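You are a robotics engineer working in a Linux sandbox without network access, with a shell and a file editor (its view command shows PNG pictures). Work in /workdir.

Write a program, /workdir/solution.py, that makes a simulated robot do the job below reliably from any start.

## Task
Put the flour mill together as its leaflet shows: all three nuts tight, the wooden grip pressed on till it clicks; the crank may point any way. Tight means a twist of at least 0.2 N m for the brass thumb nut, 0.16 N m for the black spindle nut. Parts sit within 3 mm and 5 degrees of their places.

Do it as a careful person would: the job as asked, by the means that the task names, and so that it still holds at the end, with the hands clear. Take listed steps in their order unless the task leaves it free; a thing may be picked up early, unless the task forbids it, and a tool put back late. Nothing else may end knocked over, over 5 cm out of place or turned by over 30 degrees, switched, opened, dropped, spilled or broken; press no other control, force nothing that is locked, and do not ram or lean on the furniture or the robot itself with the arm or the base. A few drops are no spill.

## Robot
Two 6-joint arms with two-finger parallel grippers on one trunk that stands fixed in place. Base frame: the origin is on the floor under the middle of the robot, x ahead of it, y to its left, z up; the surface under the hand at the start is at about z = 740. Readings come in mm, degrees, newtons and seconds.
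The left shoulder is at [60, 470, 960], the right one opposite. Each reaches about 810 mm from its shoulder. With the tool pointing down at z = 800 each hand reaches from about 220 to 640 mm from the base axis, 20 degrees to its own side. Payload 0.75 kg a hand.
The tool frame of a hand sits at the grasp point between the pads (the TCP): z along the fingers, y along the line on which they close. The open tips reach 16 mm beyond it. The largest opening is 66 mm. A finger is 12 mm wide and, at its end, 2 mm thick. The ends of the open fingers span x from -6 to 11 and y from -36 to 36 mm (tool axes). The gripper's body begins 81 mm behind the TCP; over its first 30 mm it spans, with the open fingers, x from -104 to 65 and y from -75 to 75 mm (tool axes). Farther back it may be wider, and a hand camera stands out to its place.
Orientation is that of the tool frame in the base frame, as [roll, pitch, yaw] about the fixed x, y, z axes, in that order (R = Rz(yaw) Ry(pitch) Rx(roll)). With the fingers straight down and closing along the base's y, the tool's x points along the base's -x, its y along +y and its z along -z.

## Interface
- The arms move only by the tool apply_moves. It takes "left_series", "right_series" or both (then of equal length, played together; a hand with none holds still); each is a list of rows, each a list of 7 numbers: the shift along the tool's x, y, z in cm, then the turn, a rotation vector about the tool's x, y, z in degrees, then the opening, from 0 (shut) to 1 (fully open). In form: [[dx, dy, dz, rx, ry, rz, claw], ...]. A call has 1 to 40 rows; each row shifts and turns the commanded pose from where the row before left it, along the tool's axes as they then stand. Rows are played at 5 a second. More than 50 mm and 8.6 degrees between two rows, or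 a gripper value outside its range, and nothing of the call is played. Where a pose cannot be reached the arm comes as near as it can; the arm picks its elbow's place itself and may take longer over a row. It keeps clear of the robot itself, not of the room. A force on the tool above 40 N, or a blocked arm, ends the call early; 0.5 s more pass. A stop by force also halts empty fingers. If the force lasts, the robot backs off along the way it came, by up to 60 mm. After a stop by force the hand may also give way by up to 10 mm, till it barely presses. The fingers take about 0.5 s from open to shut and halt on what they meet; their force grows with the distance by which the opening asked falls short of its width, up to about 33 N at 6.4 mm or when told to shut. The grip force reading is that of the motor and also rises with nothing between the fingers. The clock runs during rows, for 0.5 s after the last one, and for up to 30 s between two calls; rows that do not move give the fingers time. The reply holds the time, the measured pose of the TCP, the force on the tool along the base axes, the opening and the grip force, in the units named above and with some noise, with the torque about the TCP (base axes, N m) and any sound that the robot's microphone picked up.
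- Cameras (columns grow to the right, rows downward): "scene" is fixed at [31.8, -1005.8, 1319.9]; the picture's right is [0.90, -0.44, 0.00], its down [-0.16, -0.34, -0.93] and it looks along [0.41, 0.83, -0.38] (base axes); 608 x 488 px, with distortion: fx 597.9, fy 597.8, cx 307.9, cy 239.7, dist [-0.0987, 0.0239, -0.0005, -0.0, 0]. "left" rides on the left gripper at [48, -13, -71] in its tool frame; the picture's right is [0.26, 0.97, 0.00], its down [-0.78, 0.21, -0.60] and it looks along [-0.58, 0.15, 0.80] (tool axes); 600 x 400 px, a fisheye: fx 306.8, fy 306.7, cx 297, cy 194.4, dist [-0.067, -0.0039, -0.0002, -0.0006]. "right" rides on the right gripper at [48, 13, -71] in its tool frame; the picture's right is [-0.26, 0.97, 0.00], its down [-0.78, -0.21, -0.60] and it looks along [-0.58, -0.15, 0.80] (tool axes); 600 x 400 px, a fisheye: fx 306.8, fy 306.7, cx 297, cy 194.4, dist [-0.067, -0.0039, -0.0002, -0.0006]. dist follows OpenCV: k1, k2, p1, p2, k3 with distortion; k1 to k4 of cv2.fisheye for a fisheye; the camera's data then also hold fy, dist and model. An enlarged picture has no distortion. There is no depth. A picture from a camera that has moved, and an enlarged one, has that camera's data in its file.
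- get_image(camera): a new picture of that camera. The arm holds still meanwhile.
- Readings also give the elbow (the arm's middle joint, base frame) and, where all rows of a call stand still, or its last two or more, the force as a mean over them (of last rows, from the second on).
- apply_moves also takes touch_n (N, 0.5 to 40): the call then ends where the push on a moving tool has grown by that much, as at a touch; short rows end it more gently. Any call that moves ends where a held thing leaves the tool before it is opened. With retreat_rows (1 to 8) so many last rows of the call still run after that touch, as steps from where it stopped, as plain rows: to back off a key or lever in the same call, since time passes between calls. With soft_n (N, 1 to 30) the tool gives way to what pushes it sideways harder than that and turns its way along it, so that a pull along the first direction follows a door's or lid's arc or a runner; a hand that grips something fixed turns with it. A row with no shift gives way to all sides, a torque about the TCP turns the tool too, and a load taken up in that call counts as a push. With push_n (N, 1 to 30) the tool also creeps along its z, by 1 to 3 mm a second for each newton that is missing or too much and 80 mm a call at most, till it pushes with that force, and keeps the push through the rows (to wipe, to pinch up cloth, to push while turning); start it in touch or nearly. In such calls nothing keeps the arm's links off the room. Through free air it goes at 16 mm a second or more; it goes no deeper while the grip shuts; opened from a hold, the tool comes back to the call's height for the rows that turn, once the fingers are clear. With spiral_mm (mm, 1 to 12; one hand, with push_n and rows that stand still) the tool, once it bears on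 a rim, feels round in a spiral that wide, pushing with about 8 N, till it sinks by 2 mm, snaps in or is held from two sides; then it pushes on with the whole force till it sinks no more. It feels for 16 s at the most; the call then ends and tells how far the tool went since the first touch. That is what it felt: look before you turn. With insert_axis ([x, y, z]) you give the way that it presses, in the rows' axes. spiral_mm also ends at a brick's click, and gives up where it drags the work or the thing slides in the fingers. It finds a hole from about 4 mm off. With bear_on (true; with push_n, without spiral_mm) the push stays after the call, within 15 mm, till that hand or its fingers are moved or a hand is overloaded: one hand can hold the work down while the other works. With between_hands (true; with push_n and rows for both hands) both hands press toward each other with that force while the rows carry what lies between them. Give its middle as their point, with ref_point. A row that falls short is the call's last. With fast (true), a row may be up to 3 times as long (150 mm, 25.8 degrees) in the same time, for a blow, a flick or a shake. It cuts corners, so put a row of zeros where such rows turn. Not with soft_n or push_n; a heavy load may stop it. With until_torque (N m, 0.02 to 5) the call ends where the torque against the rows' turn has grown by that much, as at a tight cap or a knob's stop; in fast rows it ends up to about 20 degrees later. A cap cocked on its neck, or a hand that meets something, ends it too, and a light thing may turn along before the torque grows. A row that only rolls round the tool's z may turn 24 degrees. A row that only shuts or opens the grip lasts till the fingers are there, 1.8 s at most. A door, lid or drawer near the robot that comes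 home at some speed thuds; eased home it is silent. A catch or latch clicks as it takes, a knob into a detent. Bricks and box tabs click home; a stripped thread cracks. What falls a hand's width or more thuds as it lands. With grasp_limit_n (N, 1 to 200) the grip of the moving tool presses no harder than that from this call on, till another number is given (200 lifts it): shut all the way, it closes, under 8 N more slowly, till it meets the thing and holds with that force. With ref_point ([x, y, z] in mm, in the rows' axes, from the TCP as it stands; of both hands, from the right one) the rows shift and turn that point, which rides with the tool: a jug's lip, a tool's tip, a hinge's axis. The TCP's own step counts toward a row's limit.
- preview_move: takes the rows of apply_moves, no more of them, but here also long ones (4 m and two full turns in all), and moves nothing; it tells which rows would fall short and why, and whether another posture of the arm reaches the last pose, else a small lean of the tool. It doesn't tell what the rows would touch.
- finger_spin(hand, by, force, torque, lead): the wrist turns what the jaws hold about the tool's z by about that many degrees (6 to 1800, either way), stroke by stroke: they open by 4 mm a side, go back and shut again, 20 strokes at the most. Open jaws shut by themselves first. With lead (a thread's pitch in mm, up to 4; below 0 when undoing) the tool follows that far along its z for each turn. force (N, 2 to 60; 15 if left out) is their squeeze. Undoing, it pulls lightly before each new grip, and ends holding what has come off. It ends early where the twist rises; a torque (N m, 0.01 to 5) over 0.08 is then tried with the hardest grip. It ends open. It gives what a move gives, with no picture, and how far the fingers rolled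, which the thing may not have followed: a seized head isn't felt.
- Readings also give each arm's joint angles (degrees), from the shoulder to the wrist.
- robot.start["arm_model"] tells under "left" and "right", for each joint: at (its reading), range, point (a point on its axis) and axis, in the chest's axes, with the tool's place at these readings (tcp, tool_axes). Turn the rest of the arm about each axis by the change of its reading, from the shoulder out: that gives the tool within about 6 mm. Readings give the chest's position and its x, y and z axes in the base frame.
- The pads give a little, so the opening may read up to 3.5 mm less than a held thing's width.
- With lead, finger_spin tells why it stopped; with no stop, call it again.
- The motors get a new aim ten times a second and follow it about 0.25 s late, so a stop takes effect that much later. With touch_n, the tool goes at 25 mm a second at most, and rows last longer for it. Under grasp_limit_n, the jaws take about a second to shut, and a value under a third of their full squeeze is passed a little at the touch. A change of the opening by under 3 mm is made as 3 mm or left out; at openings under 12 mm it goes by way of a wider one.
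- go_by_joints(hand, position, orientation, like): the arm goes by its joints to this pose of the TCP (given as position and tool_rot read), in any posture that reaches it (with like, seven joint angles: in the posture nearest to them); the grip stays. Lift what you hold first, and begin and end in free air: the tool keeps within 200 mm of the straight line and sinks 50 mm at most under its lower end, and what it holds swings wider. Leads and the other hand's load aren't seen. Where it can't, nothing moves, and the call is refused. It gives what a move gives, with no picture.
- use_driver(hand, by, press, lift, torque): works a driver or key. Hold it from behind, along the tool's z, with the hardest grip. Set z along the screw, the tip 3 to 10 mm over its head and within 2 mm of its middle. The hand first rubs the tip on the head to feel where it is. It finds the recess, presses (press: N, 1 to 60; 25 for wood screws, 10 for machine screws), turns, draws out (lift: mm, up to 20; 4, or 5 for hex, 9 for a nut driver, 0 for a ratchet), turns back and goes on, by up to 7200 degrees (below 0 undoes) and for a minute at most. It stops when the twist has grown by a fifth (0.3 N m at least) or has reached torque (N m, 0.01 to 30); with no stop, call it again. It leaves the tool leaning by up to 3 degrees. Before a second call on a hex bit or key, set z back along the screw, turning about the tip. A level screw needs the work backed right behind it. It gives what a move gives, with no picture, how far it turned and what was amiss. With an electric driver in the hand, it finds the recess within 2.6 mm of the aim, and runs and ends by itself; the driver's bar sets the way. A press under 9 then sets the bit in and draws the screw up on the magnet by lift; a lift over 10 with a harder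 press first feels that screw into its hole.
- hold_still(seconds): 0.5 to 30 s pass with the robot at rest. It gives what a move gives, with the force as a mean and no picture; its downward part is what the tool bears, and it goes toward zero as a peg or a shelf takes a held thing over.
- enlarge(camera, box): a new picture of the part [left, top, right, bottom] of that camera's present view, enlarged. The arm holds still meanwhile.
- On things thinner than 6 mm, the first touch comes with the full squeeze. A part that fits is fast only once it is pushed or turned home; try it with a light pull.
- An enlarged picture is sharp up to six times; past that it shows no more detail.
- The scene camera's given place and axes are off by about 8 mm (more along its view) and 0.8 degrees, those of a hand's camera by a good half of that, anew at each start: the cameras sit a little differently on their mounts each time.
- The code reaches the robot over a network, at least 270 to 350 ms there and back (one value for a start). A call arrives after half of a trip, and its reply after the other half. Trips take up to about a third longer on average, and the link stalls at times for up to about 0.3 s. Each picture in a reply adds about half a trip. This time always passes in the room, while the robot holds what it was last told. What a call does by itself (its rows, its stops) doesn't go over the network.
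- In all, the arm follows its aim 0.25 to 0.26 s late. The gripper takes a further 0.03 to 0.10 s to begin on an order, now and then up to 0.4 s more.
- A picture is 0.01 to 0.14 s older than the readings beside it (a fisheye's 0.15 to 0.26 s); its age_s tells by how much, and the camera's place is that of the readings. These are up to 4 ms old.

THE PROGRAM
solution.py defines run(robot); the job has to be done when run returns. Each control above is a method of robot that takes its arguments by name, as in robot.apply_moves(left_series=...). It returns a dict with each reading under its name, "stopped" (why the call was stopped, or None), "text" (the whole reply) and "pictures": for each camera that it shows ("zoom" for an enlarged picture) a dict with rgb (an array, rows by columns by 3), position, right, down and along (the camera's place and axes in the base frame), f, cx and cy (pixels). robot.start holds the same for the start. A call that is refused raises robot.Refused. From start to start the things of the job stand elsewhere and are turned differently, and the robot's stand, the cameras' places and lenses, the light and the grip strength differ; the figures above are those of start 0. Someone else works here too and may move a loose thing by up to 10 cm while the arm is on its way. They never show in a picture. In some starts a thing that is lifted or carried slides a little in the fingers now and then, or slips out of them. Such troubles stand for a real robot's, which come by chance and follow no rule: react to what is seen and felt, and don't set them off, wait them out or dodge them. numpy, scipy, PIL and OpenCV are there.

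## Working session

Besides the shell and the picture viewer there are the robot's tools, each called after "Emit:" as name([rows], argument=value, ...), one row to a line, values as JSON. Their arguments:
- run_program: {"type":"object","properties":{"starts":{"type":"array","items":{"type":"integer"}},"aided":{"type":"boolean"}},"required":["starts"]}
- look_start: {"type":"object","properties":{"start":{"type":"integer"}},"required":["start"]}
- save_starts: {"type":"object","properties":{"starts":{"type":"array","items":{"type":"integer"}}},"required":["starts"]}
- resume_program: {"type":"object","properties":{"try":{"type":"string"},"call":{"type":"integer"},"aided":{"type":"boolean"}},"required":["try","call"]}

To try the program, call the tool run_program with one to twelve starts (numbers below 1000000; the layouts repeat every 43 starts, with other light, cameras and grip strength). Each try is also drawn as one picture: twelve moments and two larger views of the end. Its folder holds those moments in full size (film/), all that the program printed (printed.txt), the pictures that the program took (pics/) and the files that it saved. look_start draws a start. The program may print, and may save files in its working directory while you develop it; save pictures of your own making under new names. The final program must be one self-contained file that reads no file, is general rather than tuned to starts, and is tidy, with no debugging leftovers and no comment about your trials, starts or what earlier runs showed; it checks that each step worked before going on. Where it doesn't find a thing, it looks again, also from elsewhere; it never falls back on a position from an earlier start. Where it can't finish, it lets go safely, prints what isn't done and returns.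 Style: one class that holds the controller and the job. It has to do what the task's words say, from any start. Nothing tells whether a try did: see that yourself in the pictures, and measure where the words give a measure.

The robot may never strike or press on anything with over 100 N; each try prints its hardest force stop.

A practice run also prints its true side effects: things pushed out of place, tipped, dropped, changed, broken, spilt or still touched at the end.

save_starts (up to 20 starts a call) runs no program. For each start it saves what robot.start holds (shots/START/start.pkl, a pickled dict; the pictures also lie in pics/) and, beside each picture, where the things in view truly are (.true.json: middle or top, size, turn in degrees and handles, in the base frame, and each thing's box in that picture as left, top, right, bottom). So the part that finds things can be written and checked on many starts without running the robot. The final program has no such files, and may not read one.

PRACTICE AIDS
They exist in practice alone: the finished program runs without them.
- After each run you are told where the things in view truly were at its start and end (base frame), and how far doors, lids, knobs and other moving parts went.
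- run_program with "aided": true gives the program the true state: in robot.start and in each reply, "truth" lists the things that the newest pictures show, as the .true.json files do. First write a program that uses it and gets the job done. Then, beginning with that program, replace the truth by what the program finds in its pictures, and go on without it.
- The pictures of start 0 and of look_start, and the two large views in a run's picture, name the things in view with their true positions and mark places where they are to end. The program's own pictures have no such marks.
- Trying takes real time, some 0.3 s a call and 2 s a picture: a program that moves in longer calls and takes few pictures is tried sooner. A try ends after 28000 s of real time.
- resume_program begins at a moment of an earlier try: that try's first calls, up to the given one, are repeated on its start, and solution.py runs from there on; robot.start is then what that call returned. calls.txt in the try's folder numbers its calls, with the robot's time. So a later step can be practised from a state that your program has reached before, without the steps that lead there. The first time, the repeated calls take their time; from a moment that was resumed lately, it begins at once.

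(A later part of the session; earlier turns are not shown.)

```bash
cd /workdir && cat src/e_core.py src/b_parts.py
```

```text
class Setback(Exception):
    """A step did not work out."""


class MillAssembler:
    """Keeps a Kalman filter over arms, cameras and parts, and puts the mill together by it."""

    def __init__(self, robot):
        self.robot, self.reply = robot, robot.start
        self.items, self.covariance, self.places = {}, np.zeros((0, 0)), {}
        self.seated, self.fallen, self.done, self.clicked = set(), set(), [], False
        self.arms = {hand: make_arm(robot.start, hand) for hand in HANDS}
        self.lenses = {camera: make_view(picture, camera + " camera") for camera, picture in robot.start["pictures"].items()}
        self.enter("scene camera", None, camera_pose(robot.start["pictures"]["scene"]), [8] * 3 + [0.7] * 3)
        for hand, arm in self.arms.items():
            self.enter(hand, None, None, FLAWS)
            self.enter(hand + " camera", hand, arm.mount, [4.5] * 3 + [0.4] * 3)
            self.enter(hand + " fingers", hand, np.eye(4), [0.2] * 3 + [0.1] * 3)
        self.note(robot.start)

    # ------------------------------------------------------------ what is where

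    def enter(self, name, parent, pose, spread):
        """Starts afresh what is known of an item: its pose on its parent and the deviations of that."""
        if name in self.items:
            slots = self.items[name].slots
        else:
            slots = len(self.covariance) + np.arange(len(spread))
            self.covariance = np.pad(self.covariance, (0, len(spread)))
        self.items[name] = Record(parent=parent, pose=pose, slots=slots, lost=False)
        self.covariance[slots] = self.covariance[:, slots] = 0
        self.loosen(name, spread)

    def loosen(self, name, spread):
        slots = self.items[name].slots
        self.covariance[slots, slots] += np.square(spread)

    def locate(self, name):
        """An item's pose in the base frame, and the twist that each unknown of the filter gives it."""
        item, twist = self.items[name], np.zeros((6, len(self.covariance)))
        if name in HANDS:
            arm = self.arms[name]
            pose = nudge(arm.read, arm.effects @ arm.flaws)
            twist[:, item.slots] = lever(np.eye(3), pose[:3, 3]) @ arm.effects
            return pose, twist
        parent, twist = self.locate(item.parent) if item.parent else (np.eye(4), twist)
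        pose = parent @ item.pose
        twist[:, item.slots] += lever(parent[:3, :3], pose[:3, 3])
        return pose, twist

    def pose(self, name):
        return self.locate(name)[0]

    def lose(self, name):
        """Notes that a part is no longer where it was last seen."""
        self.enter(name, None, self.pose(name), [0] * 6)
        self.items[name].lost = True
        self.seated.discard(name)

    def known(self, name):
        return name is None or name in self.items and not self.items[name].lost and self.known(self.items[name].parent)

    def parts(self):
        return [name for name in PARTS if self.known(name)]

    def model(self, name):
        if name in PARTS:
            return SHAPES[PARTS[name].kind]
        return fingers(round(self.arms[self.items[name].parent].width, 1))

    # ------------------------------------------------------------ seeing

    def shoot(self, camera, points=None, least=150):
        """A new picture, enlarged round these points of the base frame if any are given."""
        if points is None:
            picture = self.robot.get_image(camera=camera)["pictures"][camera]
        else:
            whole = self.lenses[camera]
            size = np.array(whole.rgb.shape[1::-1])
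            pixels = project(whole, carry(inv(self.pose(camera + " camera")), points)).clip(0, size)
            half = np.clip((np.ptp(pixels, axis=0).max() + 30) / 2, least / 2, 160)
            middle = ((pixels.min(0) + pixels.max(0)) / 2).clip(half, size - half)
            box = [int(edge) for edge in (*(middle - half), *(middle + half))]
            picture = self.robot.enlarge(camera=camera, box=box)["pictures"]["zoom"]
        if camera in HANDS:
            self.track(camera, camera_pose(picture) @ inv(self.arms[camera].mount))
        return make_view(picture, camera + " camera")

    def screens(self, view, but):
        """All that may hide something in a view, as (shape, pose in the camera's frame, margin)."""
        into = inv(self.pose(view.camera))
        things = [(self.model(name), into @ self.pose(name), -0.3) for name in self.parts() if name != but]
        for hand in HANDS:
            if view.camera != hand + " camera":
                things.append((gripper(round(self.arms[hand].width)), into @ self.pose(hand), 1.0))
            elif but != hand + " fingers":
                things.append((self.model(hand + " fingers"), into @ self.pose(hand), 1.0))
        return things

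    def fit(self, view, name, jolt=0):
        """Fits an item to a picture as far as the filter, and a jolt, allow; also tells how its unknowns nudge the item."""
        (camera, camera_twist), (pose, twist) = self.locate(view.camera), self.locate(name)
        effects = inv(lever(camera[:3, :3], pose[:3, 3])) @ (twist - camera_twist)
        own = effects[:, self.items[name].slots] * jolt
        return align(view, self.model(name), inv(camera) @ pose, self.screens(view, name),
                     effects @ self.covariance @ effects.T + own @ own.T), effects

    def match(self, view, name, jolt=None):
        """Fits an item to a picture and, if its edges are there, learns from it; tells whether they were.

        A jolt is how far the item may have moved since it was last seen; it counts only if it fits much better.
        """
        (fit, effects), least = self.fit(view, name), PARTS[name].least if name in PARTS else 0.5
        if not fit or name == "body" and fit.count < 60:
            return False
        if jolt is not None and merit(fit) < 0.75:
            wide = self.fit(view, name, jolt)[0]
            if wide.score >= least and merit(wide) > merit(fit) + 0.06 and wide.count > (400 if name == "body" else 70):
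                self.loosen(name, jolt)
                fit = wide
        if fit.score >= least:
            gain = self.covariance @ effects.T @ inv(fit.basis).T
            self.covariance -= gain @ (np.eye(6) - fit.covariance) @ gain.T
            change = gain @ fit.unknowns
            for key, item in self.items.items():
                if key in HANDS:
                    self.arms[key].flaws += change[item.slots]
                else:
                    item.pose = nudge(item.pose, change[item.slots])
        return fit.score >= least

    def jolt(self, name):
        """How far a part may move unseen: a little in the fingers, more on the table, not at all on the mill."""
        parent = self.items[name].parent
        return [7, 1, 7, 4, 12, 4] if parent in HANDS else None if parent else self.on_table(name, self.pose(name), 8, 0.5, 8)

    def on_table(self, name, pose, shift, height, turn):
        """The deviations of a loose part's pose; one that has fallen may lie askew."""
        tilt = 0.05 + 0.3 * turn * (PARTS[name].kind in self.fallen)
        return [shift, shift, height, tilt, tilt, turn * bool(PARTS[name].period or 30 < lean(pose) < 150)]

    def look(self, camera, name, framed=(), also=(), spots=()):
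        """Takes a picture, enlarged round what shows of a part, of the framed ones and round some points.

        Matches all these parts and the ones given also; tells whether the first, which alone may have moved, was seen.
        """
        lens, into = self.lenses[camera], inv(self.pose(camera + " camera"))
        points = [carry(self.pose(key), visible(lens, self.model(key), into @ self.pose(key), self.screens(lens, key), 2)[0])
                  for key in (name, *framed)]
        if not sum(map(len, points)):
            return False
        view = self.shoot(camera, np.vstack([*points, *spots]), 100)
        seen = self.match(view, name, None if self.items[name].parent == other(camera) else self.jolt(name))
        for key in dict.fromkeys([*framed, *also]):
            self.match(view, key)
        return seen

    # ------------------------------------------------------------ moving

    def track(self, hand, read):
        arm, drift = self.arms[hand], self.items[hand].slots[DRIFT]
        moved = gap(read, arm.read)
        kept = np.exp(-norm(moved[:3]) / 150 - norm(moved[3:]) / 40 - 0.005)
        arm.flaws[DRIFT] *= kept
        self.covariance[drift] *= kept
        self.covariance[:, drift] *= kept
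        self.covariance[drift, drift] += (1 - kept ** 2) * FLAWS[DRIFT] ** 2
        arm.read, arm.joints = read, inverse(arm, read, arm.joints, 0 * FLAWS)
        arm.effects = forward(arm, arm.joints)[1]

    def note(self, reply):
        self.reply = reply
        self.clicked |= any(sound in str(reply.get("heard")) for sound in ("snap", "click"))
        for hand, arm in self.arms.items():
            arm.joints, arm.width = np.array(reply[hand + "_joint angles"])[MOTORS], reply[hand + "_width"]
            self.track(hand, reading(reply, hand))

    def play(self, paths, rest=1, contact=False, **options):
        """Leads each hand through its poses, a row each, with the play of the joints taken up beforehand.

        In contact, what an arm falls short by is kept as its strain; the next move in free air lets that go.
        """
        series, plans = {}, {}
        for hand, poses in paths.items():
            arm = self.arms[hand]
            joints, slack, rows = arm.joints, arm.slack, []
            aim = joints + slack + arm.strain
            for number, pose in enumerate(poses, 1):
                ahead = inverse(arm, pose, joints, arm.flaws)
                joints, slack = ahead, np.clip(slack + 5 * (ahead - joints), -PLAY, PLAY)
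                former, aim = aim, joints + slack + arm.strain * (1 if contact else 1 - number / len(poses))
                rows.append(gap(inv(forward(arm, former + SAG)[0]) @ forward(arm, aim + SAG)[0], np.eye(4)))
            series[hand], plans[hand] = np.array(rows), (arm.joints, aim, slack)
        pieces = np.ceil(np.max([np.maximum(norm(rows[:, :3], axis=1) / 48, norm(rows[:, 3:], axis=1) / 8.4)
                                 for rows in series.values()], 0)).astype(int).clip(1)
        series = {hand: np.vstack([np.repeat(rows / pieces[:, None], pieces, 0), np.zeros((rest, 6))]) / [10, 10, 10, 1, 1, 1]
                  for hand, rows in series.items()}
        for first in range(0, pieces.sum() + rest, 40):
            self.note(self.robot.apply_moves(**options, **{
                hand + "_series": [[*row, self.arms[hand].opening / 66] for row in rows[first:first + 40].tolist()]
                for hand, rows in series.items()}))
            upset = self.reply["stopped"] or "out of reach" in self.reply["text"]
            if upset:
                break
        for hand, (before, aim, slack) in plans.items():
            arm = self.arms[hand]
            lag = 0 * aim if upset else aim - arm.joints
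            sliding = (abs(slack) == PLAY) & (abs(arm.joints - before) > 0.3) & (not upset)
            arm.slack = np.where(sliding, slack, lag.clip(-PLAY, PLAY))
            arm.strain = (lag - arm.slack) * contact
            jacobian = arm.effects[:, :6]
            way = jacobian[:3] @ (aim - before)
            overshoot = min(way @ jacobian[:3] @ arm.strain, 0) * way / (way @ way + 1e-9)
            arm.strain -= np.linalg.lstsq(jacobian, np.r_[overshoot, 0, 0, 0], rcond=1e-3)[0]
        return not upset

    def route(self, hand, waypoints, pace):
        """Poses a row apart through the waypoints, easing in and out and kept within reach."""
        arm, corners = self.arms[hand], [self.pose(hand), *waypoints]
        marks = [0]
        for start, goal in zip(corners, waypoints):
            turn = 10 * norm(gap(blend(arm, start, goal, 0.1, 0), start)[3:])
            marks.append(marks[-1] + max(norm(gap(goal, start)[:3]) / pace, turn / 6.5, 1e-6))
        share, poses = np.linspace(0, 1, int(1.25 * marks[-1]) + 3)[1:], []
        for mark in marks[-1] * (share - np.sin(2 * np.pi * share) / (4 * np.pi) * min(1, 5 / (marks[-1] + 3))):
            leg = min(np.searchsorted(marks, mark), len(waypoints)) - 1
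            start, goal, part = corners[leg], corners[leg + 1], (mark - marks[leg]) / (marks[leg + 1] - marks[leg])
            pose = blend(arm, start, goal, part, (start + part * (goal - start))[:3, 3])
            for _ in range(3):
                sideways = flat(0, 0, 0, outward(arm, pose))[:3, 1]
                pose = nudge(pose, np.r_[0, 0, 0, 0.8 * sideways * max(wrist_state(arm, pose)[0] - 3, 0)])
            inward = (arm.shoulder - carry(pose, -WRIST * Z)) * [1, 1, 0]
            pose[:3, 3] += inward / norm(inward) * max(overreach(arm, pose) - 4, 0)
            poses.append(pose)
        return poses

    def move(self, goals, pace=30.0, **options):
        paths = {hand: self.route(hand, waypoints, pace) for hand, waypoints in goals.items()}
        count = max(map(len, paths.values()))
        return self.play({hand: [poses[int(np.ceil((k + 1) * len(poses) / count)) - 1] for k in range(count)]
                          for hand, poses in paths.items()}, **options)

    def squeeze(self, **openings):
        """Sets the opening of one hand or both, in mm."""
        for hand, opening in openings.items():
            self.arms[hand].opening = float(np.clip(opening, 0, 66))
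        self.note(self.robot.apply_moves(**{hand + "_series": [[0] * 6 + [self.arms[hand].opening / 66]] * 2 for hand in openings}))
BONES = {kind: skeleton(model) for kind, model in SHAPES.items()}


def part(kind, seat=(0, 0, 0), gates=(), width=0, spot=(0, 0, 0), period=0, on="body", way=Z, **special):
    """How a part is held and where it goes.

    Its shape repeats every period degrees (0: round). The fingers close on width, over spot, whose z is how low they
    go. It comes to its seat on another part from along way, and enters something at each gate's distance from there.
    Where the fingers have no room it may slide home by itself, from as high as drop. A nut meets its thread that far
    out, and is tight at its torque. A loose part may sag by some degrees. It counts as put on when it is that near,
    and as seen when the share least of its edges shows. Once it has fallen it may lie tipped by any angle of rests.
    """
    usual = dict(tilts=(0, 15, 25, 35, 45), yaws=(0, 180), keyed=period, drop=0, thread=0, torque=0, sag=0, near=2.5, least=0.5,
                 rests=(0,))
    return Record(kind=kind, seat=seat, gates=gates, width=width, spot=spot, period=period, on=on, way=way,
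                  **{**usual, **special})


PARTS = {
    "body": part("body", period=360, least=0.6),
    "drawer": part("drawer", (-30, 0, 12), [106], 15, (-61, 0, 10), 360, way=0.026 * Z - X, yaws=[0], tilts=[11], near=15),
    "grey stone": part("grey stone", (0, 0, 56), [134], 56, (0, 0, 4), drop=48, least=0.4, rests=(0, 90)),
    "bush": part("bush", (0, 0, 74), [116], 18, (0, 0, 1.5), drop=48, least=0.45, rests=(0, 90)),
    "shaft": part("shaft", (0, 0, 83), [107], 18, (0, 0, 62), 60, keyed=0, tilts=(25, 35, 45), drop=48, least=0.42, rests=(0, 90)),
    "beige stone": part("beige stone", (0, 0, -9), [105, 23], 56, (0, 0, 6), 60, "shaft", drop=32, least=0.4, rests=(0, 90)),
    "casing": part("casing", (0, 0, 56), [134, 38], 11, (0, 34, 29), tilts=(45, 50, 55), drop=24, rests=(0, 90, 180)),
    "hopper": part("hopper", (0, 0, 95), [95, 6], 2, (0, 50, 30), tilts=(0, 10, 20)),
    "pillar 1": part("pillar", (0, 64, 56), [102], 18, (0, 0, 68), drop=48, rests=(0, 90)),
    "pillar 2": part("pillar", (0, -64, 56), [102], 18, (0, 0, 68), drop=48, rests=(0, 90)),
    "bridge": part("bridge", (0, 0, 138), [41, 29, 20], 30, (0, 0, -1), 180, yaws=[90]),
    "thumb nut 1": part("thumb nut", (0, 64, 145.5), [13], 26, (0, 0, 4), tilts=[0], thread=6, torque=0.2, rests=(0, 90, 180)),
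    "thumb nut 2": part("thumb nut", (0, -64, 145.5), [13], 26, (0, 0, 4), tilts=[0], thread=6, torque=0.2, rests=(0, 90, 180)),
    "crank": part("crank", (0, 0, 84), [12], 25, (0, -24, 2), 360, "shaft", yaws=(90, -90), keyed=60, sag=6),
    "spindle nut": part("spindle nut", (0, 0, 179), [11], 34, (0, 0, 5), tilts=[0], thread=8.2, torque=0.16, rests=(0, 90, 180)),
    "grip": part("grip", (0, -76, 12), [18], 26, (0, 0, 22), on="crank", tilts=(0, 15, 25), near=6, least=0.4, rests=(0, 85)),
}
HANDS = ("left", "right")
TABLE = 740
PAD = np.array([1.0, 0, 9])  # the point of the tool between the pads that takes a part
TIP = np.array([2.5, 0, 16])  # the middle of the shut fingers' ends
DOCK = (400, 10, 60)         # x, y and heading of the mill that leave room in front of it for the drawer
BENCH = (305, 0, 62)         # x, y and heading at which both hands reach the mill from straight above
SITES = [(320, 280), (320, 360), (320, 200), (440, 520)]  # free spots on the table, to the left and likewise to the right
PLATFORM = (170, 857)        # front and top of the robot's own stand
ROUNDS = [([(560, 170), (560, 310), (560, -170), (560, -310)], 400),  # spots to overlook, and from how far
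          ([(x, side * y) for side in (1, -1) for x, y in ((640, 120), (640, 260), (500, 400), (470, 240), (470, 80))], 330),
          ([(300, side * y) for side in (1, -1) for y in (30, 170, 320)], 380),
          ([(x, side * 540) for side in (1, -1) for x in (330, 560)], 400)]


def rise(tilt):
    """How far the pads' point lies over the ends of the fingers when the tool is tilted."""
    return (TIP[2] - PAD[2]) * abs(np.cos(np.radians(tilt))) + 6 * abs(np.sin(np.radians(tilt)))


def resting(kind, tipped):
    """The pose of a shape that rests on the plane z = 0, tipped over by an angle."""
    pose = frame(turn=(0, tipped, 0))
    points = carry(pose, BONES[kind])
    if tipped:
        pose[:3, 3] = -(points[:, 0].min() + points[:, 0].max()) / 2, 0, -points[:, 2].min()
    return pose


def overlap(first, second):
    """Whether two things would take up the same room; one that has fallen may well touch another."""
    apart, depth = norm((first.pose - second.pose)[:3, 3] * [1, 1, 0.5]), 3.5 if first.fallen or second.fallen else -2
    return apart < 15 or apart < 220 and any(distance(SHAPES[a.kind], carry(inv(a.pose) @ b.pose, BONES[b.kind])).min() < -depth
                                             for a, b in ((first, second), (second, first)))


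def clearance(things, points):
    """How far each point lies outside all of these things."""
    return np.min([np.inf + points[:, 0], *(distance(SHAPES[thing.kind], carry(inv(thing.pose), points)) for thing in things)], 0)


def hovering(kind, pose, things):
    """How far a shape would float over the boards and things that could bear it, or be sunk in the table."""
    points = carry(pose, BONES[kind])
    low = points[:, 2].min() - TABLE
    return max(-low, min(low - 10, clearance(things, points).min()))


def best_choice(guesses, kinds):
    """The guesses with the best scores in all, such that none overlap and no kind comes up more often than in kinds."""
    if not guesses:
        return []
    limits = [([guess.kind == kind for guess in guesses], kinds.count(kind)) for kind in SHAPES]
    limits += [([guess is a or guess is b for guess in guesses], 1) for a, b in combinations(guesses, 2)
               if overlap(a, b) or norm(a.pose[:2, 3] - b.pose[:2, 3]) < 20]
    rows, most = zip(*limits)
    taken = milp([0.3 - guess.score for guess in guesses], integrality=1, bounds=(0, 1),
                 constraints=(np.array(rows, float), 0, most)).x
    return [guess for guess, share in zip(guesses, taken) if share > 0.5]
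```

```bash
cd /workdir && cat src/f_2_find.py src/f_3_drag.py src/f_5_nuts.py
```

```text
    # ------------------------------------------------------------ finding the parts

    def station(self, hand, spot, away=400):
        """The tool pose from which a hand's camera overlooks a spot on the table."""
        arm = self.arms[hand]
        return viewpoint(arm, np.r_[spot, TABLE], bearing(spot - arm.shoulder[:2]), 0, away)

    def trial(self, view, kind, pose):
        """Fits a shape to a picture near a pose in the base frame, without learning from it."""
        (camera, twist), model, radius = self.locate(view.camera), SHAPES[kind], norm(BONES[kind] @ pose[:2, :3].T, axis=1).max()
        into, tilt = inv(camera), 0.5 + 3 * (kind in self.fallen) + np.sqrt(np.diag(twist @ self.covariance @ twist.T)[3:5].max())
        axes, ray = np.kron(np.eye(2), into[:3, :3]), np.r_[carry(into, pose[:3, 3]), 0, 0, 0]
        spread = [1 + 0.03 * radius] * 3 + [tilt, tilt, max(3, 180 / radius)]
        fit = align(view, model, into @ pose, self.screens(view, None),
                    axes * np.square(spread) @ axes.T + np.outer(ray, ray) * (9 / norm(ray)) ** 2)
        if not fit:
            return self.thing(kind, pose)
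        showing = min(fit.count / max(len(visible(view, model, fit.pose, [])[0]), 1), 1)
        afloat = max(hovering(kind, camera @ fit.pose, self.things()) - 8, 0) if kind in self.fallen else 0
        return self.thing(kind, camera @ fit.pose, merit(fit) * showing ** 0.3 - 0.015 * afloat)

    def guesses(self, hand, pictures, names):
        """What may be one of the named parts in the first of some pictures; close-ups check it and join the pictures."""
        wide, camera, known, found = pictures[0], self.pose(hand + " camera"), self.things(), []

        def free(spots):
            near = norm(spots[:, :2] - self.arms[hand].shoulder[:2], axis=1) < 730
            return near & (clearance(known, spots * [1, 1, 0] + (TABLE + 15) * Z) > 0)

        def perched(spots):
            return clearance(known, spots * [1, 1, 0] + (TABLE + 30) * Z) < -14

        cases = {(part.kind, *case): 360 if case[0] % 180 else part.period for part in map(PARTS.get, names)
                 for case in (product(part.rests, (10, 50)) if part.kind in self.fallen else [(0, 10 * (part.kind != "body"))])}
        for (kind, tipped, height), period in cases.items():
            rest = flat(0, 0, TABLE + height) @ resting(kind, tipped) @ flat(0, 0, 0, tipped / 3)
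            poses = sweep(wide, SHAPES[kind], rest, period, camera, perched if height > 10 else free, self.screens(wide, None))
            rough = [guess for guess in (self.trial(wide, kind, pose) for pose in poses[:8])
                     if guess.score > 0.35 and not any(overlap(guess, thing) for thing in known)]
            scores, places = np.array([guess.score for guess in rough]), np.array([guess.pose[:2, 3] for guess in rough])
            for best in peaks(scores, places, 4, 12):
                points = carry(rough[best].pose, BONES[kind])
                views = [view for view in pictures[1:] if inside(view, project(view, carry(inv(camera), points)), 10).all()
                         and (view.f[0] > 4 * self.lenses[hand].f[0] or np.ptp(points, axis=0).max() > 90)]
                if not views:
                    views = [self.shoot(hand, points, 100)]
                    pictures += views
                view = max(views, key=lambda view: view.f[0])
                found.append(self.trial(view, kind, rough[best].pose))
                view.blurred, view.grains = {}, {}
        return found

    def thing(self, kind, pose, score=0.0):
        return Record(kind=kind, pose=pose, score=score, fallen=kind in self.fallen)

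    def things(self):
        return [self.thing(PARTS[name].kind, self.pose(name)) for name in self.parts()]

    def missing(self, names):
        return [name for name in names if not self.known(name)]

    def adopt(self, guesses, names, least):
        """Shares the guesses out among the missing parts and enters those that score well enough."""
        names, known = self.missing(names), self.things()
        open_guesses = [guess for guess in guesses if guess.score > 0.4 and not any(overlap(guess, thing) for thing in known)]
        for guess in best_choice(open_guesses, [PARTS[name].kind for name in names]):
            if guess.score >= least:
                name = next(name for name in self.missing(names) if PARTS[name].kind == guess.kind)
                pose = guess.pose if guess.fallen else flat(*guess.pose[:3, 3], heading(guess.pose))
                pose = flat(0, 0, max(TABLE - carry(pose, BONES[guess.kind])[:, 2].min(), 0)) @ pose
                self.enter(name, None, pose, self.on_table(name, pose, 8, 4, 5))
        return len(self.missing(names)) < len(names)

    def search(self, names, spots, away=400):
        """Overlooks spots on the table in turn until the named parts are found; gives all the guesses made."""
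        guesses = []
        for spot in np.array(spots, float):
            if not self.missing(names):
                break
            hand = HANDS[int(spot[1] < 0)]
            self.travel(hand, self.station(hand, spot, away), self.post(other(hand)) if self.known("body") else None)
            if self.known("body"):
                self.look(hand, "body")
            pictures = [self.shoot(hand, np.r_[spot, TABLE] + 0.44 * away * np.array([X, Y, -X, -Y]))]
            for _ in range(2):
                guesses += self.guesses(hand, pictures, self.missing(names))
                if not self.adopt(guesses, names, 0.8):
                    break
        self.adopt(guesses, names, 0.56)
        return guesses

    def find(self, name):
        """Looks for a lost part round its last place, then for all loose parts all over the table."""
        last = self.items[name].pose[:2, 3] if name in self.items else np.array([550, 0])
        self.fallen.add(PARTS[name].kind)
        guesses = self.search([name], [last]) + self.search([name], last + [(0, 70), (0, -70), (-70, 0)], 340)
        if not self.known(name):
            self.survey()
            self.adopt(guesses, [name], 0.45)
        if not self.known(name):
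            raise Setback(f"the {name} was not found")

    def survey(self):
        loose = [name for name in PARTS if name != "body" and name not in self.mounted()]
        for name in set(loose) & set(self.items):
            self.items[name].lost = True
        for spots, away in ROUNDS:
            self.search(loose, spots, away)

    def find_mill(self):
        """Finds the mill's body; its front is the side with the drawer's mouth, or the one that was so before."""
        former = self.pose("body") if "body" in self.items else None
        x, y = (550, 0) if former is None else former[:2, 3]
        for spots, away in [([(x, y + 40), (x, y - 40)], 400), *ROUNDS]:
            self.adopt(self.search(["body"], spots, away), ["body"], 0.44 if len(self.seated) > 4 else 0.56)
        if not self.known("body"):
            raise Setback("the mill's body was not found")
        body, ahead, mouths = self.pose("body"), 0 if former is None else heading(former), []
        self.enter("body", None, flat(*body[:2, 3], TABLE, ahead + wrap(heading(body) - ahead, 180)), [20, 20, 1, 0.05, 0.05, 4])
        self.move({hand: self.flight(hand, self.station(hand, body[:2, 3])) for hand in HANDS})
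        for hand in HANDS:
            view = self.shoot(hand, self.bones("body"))
            self.match(view, "body")
            mouths.append(agreement(view, [inv(self.pose(view.camera)) @ self.pose("body")], *outline(MOUTH, X), 2)[0])
        if former is None and max(mouths) < 0.3:
            self.items["body"].pose = self.pose("body") @ flat(0, 0, 0, 180)
        say("mouths", mouths)

    # ------------------------------------------------------------ bringing the mill within reach

    def fetch_mill(self, stand):
        """Slides the mill along the table by its side rods, to an x, y and heading."""
        for _ in range(9):
            body = self.pose("body")
            way, turn = stand[:2] - body[:2, 3], wrap(stand[2] - heading(body))
            if norm(way) < 15 and abs(turn) < 8:
                return
            legs = np.ceil(max(norm(way) / 125, abs(turn) / 38))
            self.drag(flat(*(body[:2, 3] + way / [legs, 1]), body[2, 3], heading(body) + turn / legs))
        raise Setback("the mill could not be brought within reach")

    def rod_grasp(self, hand, goal):
        """The side rod nearer to a hand, and a grasp of it whose pads face the pull; both in the mill's frame."""
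        body, arm = self.pose("body"), self.arms[hand]
        side = 1 if (body[1, 1] > 0) == (hand == "left") else -1
        rod, options = np.array([0, 64 * side, 80]), []
        for tilt in (30, 37, 44, 52):
            for swing in range(-60, 61, 10):
                grasp = pointing(rod, swing - 90 * side, tilt)
                options.append((0.2 * abs(swing) + 0.1 * tilt, [body @ grasp, goal @ grasp, blend(
                    arm, body @ grasp, goal @ grasp, 0.5, carry((body + goal) / 2, rod))], grasp))
        return rod, self.choose(hand, options, 30, self.obstacles(body[:3, 3], ["body"]), body[2, 3])[1]

    def drag(self, goal):
        rods, grasps = zip(*(self.rod_grasp(hand, goal) for hand in HANDS))

        def holding(body, back=0.0):
            return {hand: [body @ grasp @ frame((0, 0, -back))] for hand, grasp in zip(HANDS, grasps)}

        self.move({hand: self.flight(hand, poses[0]) for hand, poses in holding(self.pose("body"), 70).items()})
        for hand in HANDS:
            if not self.look(hand, "body"):
                self.lose("body")
                raise Setback("the mill is not where it was")
        for arm in self.arms.values():
            arm.opening = 36
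        self.move(holding(self.pose("body")), 15)
        self.squeeze(left=0, right=0)
        start = body = self.pose("body")
        spots = [carry(inv(self.pose(hand)) @ body, rod) for hand, rod in zip(HANDS, rods)]
        held = all(1 < arm.width < 9 for arm in self.arms.values())
        for share in (0.3, 0.65, 1, 1):
            if held and (norm(gap(goal, body)[:2]) > 7 or abs(gap(goal, body)[5]) > 5):
                held = self.move(holding(flat(0, 0, 3) @ nudge(start, share * gap(goal, start))), 10, contact=True)
                left, right = (carry(self.pose(hand), spot) for hand, spot in zip(HANDS, spots))
                body = flat(*(left + right)[:2] / 2, body[2, 3], bearing((left - right) * rods[0][1]) - 90)
        self.enter("body", None, body, [6, 6, 1, 0.1, 0.1, 4] if held else [15, 15, 1, 0.1, 0.1, 8])
        self.move({hand: [self.pose(hand)] for hand in HANDS})
        self.squeeze(left=36, right=36)
        self.move({hand: [self.pose(hand) @ frame((0, 0, -70))] for hand in HANDS})
        self.squeeze(left=66, right=66)
        for hand in HANDS:
            self.look(hand, "body")

    # ------------------------------------------------------------ screwing and pressing

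    def roll(self, hand, turn, rest=0, **options):
        """Rolls a hand about its own axis, clockwise from behind; tells whether it went all the way."""
        count, claw = int(abs(turn) / 23.9) + 1, self.arms[hand].opening / 66
        rows = [[0, 0, 0, 0, 0, float(turn) / count, claw]] * count + [[0] * 6 + [claw]] * rest
        self.note(self.robot.apply_moves(**{hand + "_series": rows}, **options))
        return not self.reply["stopped"]

    def straddle(self, name, hand, angle):
        """Opens the fingers, winds the wrist to an angle and centres it over a nut, the fingertips half way down that."""
        part, arm, height = PARTS[name], self.arms[hand], BONES[PARTS[name].kind][:, 2].max()
        self.squeeze(**{hand: part.width + 10})
        room = (carry(self.pose(hand), TIP) - self.seat(name, 0)[:3, 3])[2]
        if room < 8:
            self.move({hand: [flat(0, 0, 11 - room) @ self.pose(hand)]}, 12)
        if not self.roll(hand, angle - arm.joints[5] * arm.axes[5] @ arm.tool[:3, 2]):
            raise Setback("the wrist was blocked")
        self.loosen(name, [0.1, 0.1, 1.5, 0, 0, 0])
        if not self.look(hand, name, [], ["body", "bridge"]):
            self.lose(name)
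            raise Setback(f"the {name} does not show on its rod")
        for attempt in range(8):
            x, y, z = self.items[name].pose[:3, 3]
            spot = carry(self.pose(part.on), [x, y, np.clip(z - part.seat[2], 0, part.thread) + part.seat[2] + height / 2 + TIP[2]])
            goal = pointing(spot, facing(self.pose(hand)))
            off = gap(self.pose(hand), goal)
            if norm(off[:2]) < 1.2 + 0.1 * attempt and abs(off[2]) < 2 + 0.15 * attempt:
                break
            self.move({hand: [goal]}, 12)
        say("   nut", self.items[name].pose[:3, 3].round(1), "off", off[:3].round(1))

    def wrench(self, name, hand):
        """Turns a snug nut on in small steps with the hardest grip; tells whether it is then tight."""
        self.straddle(name, hand, -20)
        self.squeeze(**{hand: 0})
        twists = []
        while len(twists) < 20 and (len(twists) < 4 or max(twists) > 0.12):
            self.roll(hand, 1.5, 3)
            twists.append(-self.arms[hand].read[:3, 2] @ self.reply[hand + "_wrist_torque"])
            if twists[-1] > 1.65 * PARTS[name].torque:
                break
        say("   twists", np.round(twists, 2))
        return max(twists) > 1.35 * PARTS[name].torque

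    def tighten(self, name):
        """Runs a nut down its thread stroke by stroke, with a light grip, and pulls it tight."""
        part, spot = PARTS[name], self.pose(name)[:3, 3]
        hand = min(HANDS, key=lambda hand: norm(spot - self.arms[hand].shoulder))
        self.arms[hand].opening = part.width + 10
        self.travel(hand, pointing(spot + 55 * Z, bearing(spot - self.arms[hand].shoulder)), self.post(other(hand)))
        for stroke in range(14):
            self.straddle(name, hand, -150)
            self.squeeze(**{hand: part.width - 3.5})
            if (not self.roll(hand, 300, until_torque=0.08) or stroke > 8) and self.wrench(name, hand):
                self.squeeze(**{hand: part.width + 10})
                break
        else:
            raise Setback(f"the {name} does not get tight")
        self.withdraw(hand)
        self.items[name].pose[2, 3] = part.seat[2]
        if self.inspect(name, part.thread) > 2.5:
            raise Setback(f"the {name} is not down on its seat")

    def poise(self, name, spot, yaws, tilts):
        """Brings shut fingertips close before a spot on a mounted part, to push it along its way.

        Gives the hand, and a function for the tool's pose at which the tips are some distance short of that spot.
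        """
        way, start = self.pose("body")[:3, :3] @ PARTS[name].way, carry(self.pose(name), spot)
        touches = [(tilt, pointing(start, yaw, tilt) @ frame(-TIP)) for yaw, tilt in product(yaws, tilts)]
        options = [(0.5 * tilt, [touch, *(flat(*15 * way + lift * Z) @ touch for lift in (0, 40, 90))], touch) for tilt, touch in touches]
        (cost, touch), hand = min(((self.choose(hand, options, 0, self.obstacles(start, [name]), TABLE), hand) for hand in HANDS),
                                  key=lambda plan: plan[0][0])
        say("   poise", name, hand, "cost %.1f yaw %.0f tilt %.0f" % (cost, facing(touch), 180 - lean(touch)))

        def short(by):
            return flat(*(carry(self.pose(name), spot) - start + by * way)) @ touch

        self.travel(hand, flat(0, 0, 20) @ short(15), self.post(other(hand)))
        self.loosen(name, 0.5 * abs(np.r_[PARTS[name].way, 0, 0, 0]))
        for camera in (hand, other(hand)):
            self.look(camera, name, [PARTS[name].on], ["body"])
        self.squeeze(**{hand: 0})
        self.move({hand: [short(13)]}, 8)
        for _ in range(4):
            if norm(np.cross(gap(self.pose(hand), short(0))[:3], way)) > 1.2:
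                self.move({hand: [short(8)]}, 8)
        return hand, short

    def shut_drawer(self):
        """Pushes the drawer shut by its knob if it has crept out while the mill was moved."""
        for attempt in range(3):
            self.enter_seated("drawer", 0)
            out = self.inspect("drawer", 30)
            if out < 1.5:
                return
            if out == np.inf:
                raise Setback("the drawer does not show in the mill")
            hand, short = self.poise("drawer", (-68, 0, 19), heading(self.pose("body")) + np.arange(-60, 61, 10), (30, 40, 50, 60))
            self.move({hand: [short(2 - attempt - self.miss("drawer", 0, 0)[0])]}, 3, rest=2, contact=True)
            self.move({hand: [short(15)]}, 8)
            self.withdraw(hand)
        raise Setback("the drawer does not shut")

    def press_home(self, name):
        """Presses on a part's top with the shut fingers, harder step by step, till it clicks."""
        hand, short = self.poise(name, BONES[name][:, 2].max() * Z, range(-90, 91, 15), (0, 10, 20))
        for depth in range(2, 34, 2):
            if self.clicked or not self.move({hand: [short(-depth)]}, 4, rest=2, contact=True):
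                break
            if self.reply[hand + "_wrist_force"][2] > 35 or self.pose(hand)[2, 3] < short(-14)[2, 3]:
                break
        self.move({hand: [short(10)]}, 6)
        self.withdraw(hand)
        self.items[name].pose[2, 3] = PARTS[name].seat[2]
        if self.inspect(name, 5) > 2.5:
            self.lose(name)
            raise Setback(f"the {name} is not down on its pin")
        if not self.clicked:
            raise Setback(f"the {name} has not clicked")
```

```bash
cd /workdir && cat src/z_dev.py src/x_exp.py; cat resume.txt; cat dev/brief.sh; ls runs | tail -12; ls /tmp/*.py
```

```text
# ================================================================ DEV ONLY
import pickle, time, os, traceback
np.set_printoptions(precision=2, suppress=True, linewidth=220)
LOG = open("log.txt", "w")
def say(*a):
    print(*a, file=LOG); LOG.flush()


NAMES={'red mill body':'body','flour drawer':'drawer','grey millstone':'grey stone','brass bush':'bush','drive shaft':'shaft','beige millstone':'beige stone','wooden stone casing':'casing','copper hopper':'hopper','black pillar':'pillar','red bridge bar':'bridge','mill crank':'crank','brass thumb nut':'thumb nut','black spindle nut':'spindle nut','wooden crank grip':'grip'}


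class Tap:
    def __init__(s, robot):
        s.robot, s.start, s.Refused, s.calls = robot, robot.start, robot.Refused, []
        s.true, s.offset = {}, 0; s.keep("start", {}, robot.start)
    def keep(s, name, kw, r):
        d = {k: v for k, v in r.items() if k != "pictures"}
        d["pictures"] = {c: {k: v for k, v in p.items() if k != "rgb"} for c, p in r.get("pictures", {}).items()}
        s.calls.append((name, kw, d))
    def __getattr__(s, name):
        def call(**kw):
            r = getattr(s.robot, name)(**kw); s.keep(name, kw, r)
            notes = [l for l in r["text"].split("\n") if l and not l.startswith(("left_", "right_", "t:", "chest", "truth")) and "joints allow" not in l and "stops so far" not in l]
            for t in r.get("truth", []):
                if t["name"] in NAMES: s.true.setdefault(NAMES[t["name"]], [])
            for n in {NAMES.get(t["name"]) for t in r.get("truth", [])} - {None}: s.true[n] = [t for t in r["truth"] if NAMES.get(t["name"]) == n]
            if name not in ("get_image", "enlarge") and (notes or r["stopped"]): say("   #%d" % (len(s.calls) - 1), name, r["stopped"], " | ".join(notes)[:400])
            return r
        return call


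class Dev(MillAssembler):
    def __init__(s, robot):
        s.views, s.fits, s.number = [], [], 0
        super().__init__(robot)
    def shoot(s, camera, *a, **k):
        v = super().shoot(camera, *a, **k); s.number += 1; v.number = s.number
        v.canvas = v.rgb.astype("u1").copy(); v.call = len(s.robot.calls) - 1
        s.views.append(v); s.flush(3)
        return v
    def flush(s, keep):
        while len(s.views) > keep:
            v = s.views.pop(0); cv2.imwrite("v%03d.jpg" % v.number, v.canvas[..., ::-1], [cv2.IMWRITE_JPEG_QUALITY, 88])
    def match(s, view, name, *a, **k):
        before = inv(s.pose(view.camera)) @ s.pose(name); t = time.process_time()
        global align
        real, got = align, []
        def spy(*args):
            got.append((args, real(*args))); return got[-1][1]
        align = spy
        try: score = super().match(view, name, *a, **k)
        finally: align = real
        after = inv(s.pose(view.camera)) @ s.pose(name)
        args, fit = min(got, key=lambda g: norm(gap(g[1].pose, after)) if g[1] else 0) if score else got[0]
        if fit:
            after = inv(s.pose(view.camera)) @ s.pose(name); took = not np.allclose(after, before); R = s.pose(view.camera)[:3, :3]; g = gap(fit.pose, before)
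            say("   v%03d %-5s %-13s %s %.2f n%4d u%.1f" % (view.number, view.camera[:5], name, ("ok " if args is got[0][0] else "JLT") if took else "REJ", fit.score, fit.count, norm(fit.unknowns)), np.r_[R @ g[:3], R @ g[3:]].round(1), "%.1fs" % (time.process_time() - t))
            P, T = visible(view, args[1], fit.pose, args[3], 5)
            for u, v in project(view, carry(fit.pose, P)).round().astype(int): view.canvas[v:v + 2, u] = (0, 255, 0) if took else (255, 0, 255)
            s.fits.append(dict(view=view.number, camera=view.camera, name=name, before=before, pose=fit.pose, cov=args[4], score=fit.score, took=took,
                               world={n: inv(s.pose(view.camera)) @ s.pose(n) for n in [*s.parts(), *HANDS]}, widths={h: a.width for h, a in s.arms.items()}, cam=s.pose(view.camera)))
        else: say("   v%03d %-5s %-13s hidden" % (view.number, view.camera[:5], name))
        return score
    def play(s, paths, *a, **k):
        ok = super().play(paths, *a, **k)
        for h, p in paths.items():
            e = gap(s.pose(h), p[-1])
            say("   #%d %-5s to" % (len(s.robot.calls) - 1, h), p[-1][:3, 3].round(0), "err", e.round(1), "F", np.round(s.reply[h + "_wrist_force"]), "w", s.reply[h + "_width"], *(["strain", s.arms[h].strain.round(1)] if k.get("contact") else []))
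        return ok
    def squeeze(s, **k):
        super().squeeze(**k); say("   #%d squeeze" % (len(s.robot.calls) - 1), k, [(s.reply[h + "_width"], s.reply[h + "_finger_force"]) for h in k])
    def plan_pick(s, name):
        t = time.process_time(); c, h, g = r = super().plan_pick(name); T = s.pose(name) @ g
        say("   plan", name, h, "cost %.1f tilt %.0f swing %.0f" % (c, 180 - lean(T), wrap(facing(T) - outward(s.arms[h], T))), "place %.1f %s" % (lambda c, t: (c, np.array(t)))(*s.plan_place(name, h, g)), "%.1fs" % (time.process_time() - t))
        return r
    def plan_turn(s, name):
        t = time.process_time(); c, h, g, p = r = super().plan_turn(name)
        if h: say("   plan_turn", name, h, "cost %.1f lean %.0f -> %.0f tool tilt %.0f -> %.0f" % (c, lean(s.pose(name)), lean(p), 180 - lean(s.pose(name) @ g), 180 - lean(p @ g)), p[:3, 3].round(), "%.1fs" % (time.process_time() - t))
        return r
    def adopt(s, guesses, names, least):
        if s.fallen: say("   guesses", [(g.kind, round(g.score, 2), round(lean(g.pose)), *g.pose[:3, 3].round().tolist()) for g in sorted(guesses, key=lambda g: -g.score)[:5]])
        return super().adopt(guesses, names, least)
    def roll(s, hand, turn, *a, **k):
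        ok = super().roll(hand, turn, *a, **k)
        if abs(turn) > 5: say("   #%d roll %.0f ->" % (len(s.robot.calls) - 1, turn), s.arms[hand].joints[5], s.pose(hand)[:3, 3].round(1), "F", np.round(s.reply[hand + "_wrist_force"]), "w", s.arms[hand].width, s.reply[hand + "_finger_force"])
        return ok
    def tell(s, *names):
        for n in names:
            T = s.pose(n); B = s.bones(n); c = (B.min(0) + B.max(0)) / 2
            say("   est", n, c.round(1), "z %.1f..%.1f yaw %.1f lean %.1f" % (B[:, 2].min(), B[:, 2].max(), heading(T) - 90, lean(T)), "true", [(t["centre"], t["foot_top_z"], t["yaw"], t.get("tilt")) for t in s.robot.true.get(PARTS[n].kind, [])])
    def checkpoint(s, tag):
        pickle.dump({k: v for k, v in s.__dict__.items() if k not in ("robot", "views", "fits", "number")} | {"start": s.robot.start}, open("state_%s.pkl" % tag.replace(" ", ""), "wb"))
        say("checkpoint", tag, "call", len(s.robot.calls) - 1 + s.robot.offset)
    def close(s):
        s.flush(0); pickle.dump((s.robot.calls, s.fits), open("tap.pkl", "wb"))
        for h, a in s.arms.items(): say(h, "flaws", a.flaws, "mount", gap(s.items[h + " camera"].pose, a.mount))
        say("cpu", time.process_time())


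def traced(name):
    inner = getattr(MillAssembler, name)
    def outer(s, *a, **k):
        say("> %s #%d t%.0f" % (name, len(s.robot.calls) - 1, s.reply["t"]), *[x for x in a if isinstance(x, (str, int, float))])
        try: return inner(s, *a, **k)
        except Setback as e:
            say("! Setback in", name, e); raise
    setattr(Dev, name, outer)
for _n in ("survey", "stand_up", "search", "find_mill", "fetch_mill", "drag", "grasp", "set_down", "place", "pass_gate", "feed", "find", "tighten", "press_home", "shut_drawer", "recover", "verify", "thread", "screw", "assemble", "release", "inspect"):
    if hasattr(MillAssembler, _n): traced(_n)


def from_truth(s):
    for t in s.robot.start["truth"]:
        if t["name"] in NAMES:
            n = NAMES[t["name"]]; T = flat(*t["centre"][:2], t["foot_top_z"][0], t["yaw"] + 90)
            if n in ("pillar", "thumb nut"): n += " 2" if n + " 1" in s.items else " 1"
            s.enter(n, None, T @ flat(2, 38, 0) if n == "crank" else T, [2, 2, 1, .05, .05, 1.5 * bool(PARTS[n].period)])


def run(robot):
    tap = Tap(robot)
    if "arm_model" in robot.start and robot.start["t"] < 0.01: job = Dev(tap); job.resumed = None
    else:
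        file, call = open("/workdir/resume.txt").read().split(); state = pickle.load(open(file, "rb"))
        job = Dev.__new__(Dev); job.clicked = False; job.fallen = set(); tap.start, tap.offset = state.pop("start"), int(call); job.__dict__.update(state, robot=tap, views=[], fits=[], number=0, resumed=file.split("state_")[1][:-4])
    try: experiment(job)
    except Exception: say(traceback.format_exc()); print(traceback.format_exc().strip().split("\n")[-1][-200:])
    finally: job.close()
def experiment(s):
    mount, fetch = s.mount, s.fetch_mill
    if not s.resumed:
        s.calibrate()
        s.insist(s.survey)
        for n in s.parts():
            T = s.pose(n); B = s.bones(n); c = (B.min(0) + B.max(0)) / 2
            ts = [t for t in s.robot.start.get("truth", []) if NAMES.get(t["name"]) == PARTS[n].kind]
            e = min([norm(c[:2] - t["centre"][:2]) for t in ts] + [999])
            if ts and e > 14: say("note survey", n, c.round(), "off by %.0f" % e)
        say("note missing", s.missing(PARTS))
        s.checkpoint("survey")
    if "drawer" not in s.seated: s.insist(s.fetch_mill, DOCK); s.tell("body"); s.checkpoint("body")
    for n in list(PARTS)[1:]:
        if n in s.done: continue
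        s.insist(s.mount, n)
        s.tell(n)
        if n == "drawer": s.insist(s.fetch_mill, BENCH); s.insist(s.shut_drawer); s.tell(n, "body")
        s.done.append(n)
        s.checkpoint(n)
    s.insist(s.shut_drawer); s.tell("crank", "drawer", "body"); print("all done")
/workdir/runs/036_start2/state_spindlenut2.pkl 893
#!/bin/bash
grep "^>\|^!\|plan \|inspect \|twists \|gate \|seat \|miss \|  out \|checkpoint\|Error\|apply_moves\|finger_spin\|JLT\|note " /workdir/runs/$1*/log.txt | grep -v "^> inspect" | cut -c1-${2:-130}
042_start10
042_start11
042_start12
042_start7
042_start8
042_start9
043_start13
043_start14
043_start15
043_start16
043_start17
043_start18
/tmp/an.py
/tmp/cal.py
/tmp/crank2.py
/tmp/crank_fit.py
/tmp/d.py
/tmp/drawer.py
/tmp/drift.py
/tmp/e1.py
/tmp/e2.py
/tmp/e3.py
/tmp/e4.py
/tmp/e5.py
/tmp/e6.py
/tmp/fing.py
/tmp/fing2.py
/tmp/fing3.py
/tmp/g.py
/tmp/g2.py
/tmp/gate.py
/tmp/hist.py
/tmp/insp.py
/tmp/lagfit.py
/tmp/lagfit2.py
/tmp/lay.py
/tmp/meas.py
/tmp/mount.py
/tmp/o.py
/tmp/p.py
/tmp/play.py
/tmp/reg.py
/tmp/solution_dev.py
/tmp/sub.py
/tmp/t.py
/tmp/t1.py
/tmp/t2.py
/tmp/t3.py
/tmp/t_disp.py
/tmp/t_fall.py
/tmp/t_fall2.py
/tmp/t_gap.py
/tmp/t_plan.py
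/tmp/t_poise.py
/tmp/t_turn.py
/tmp/top.py
/tmp/w.py
/tmp/x_main.py
```

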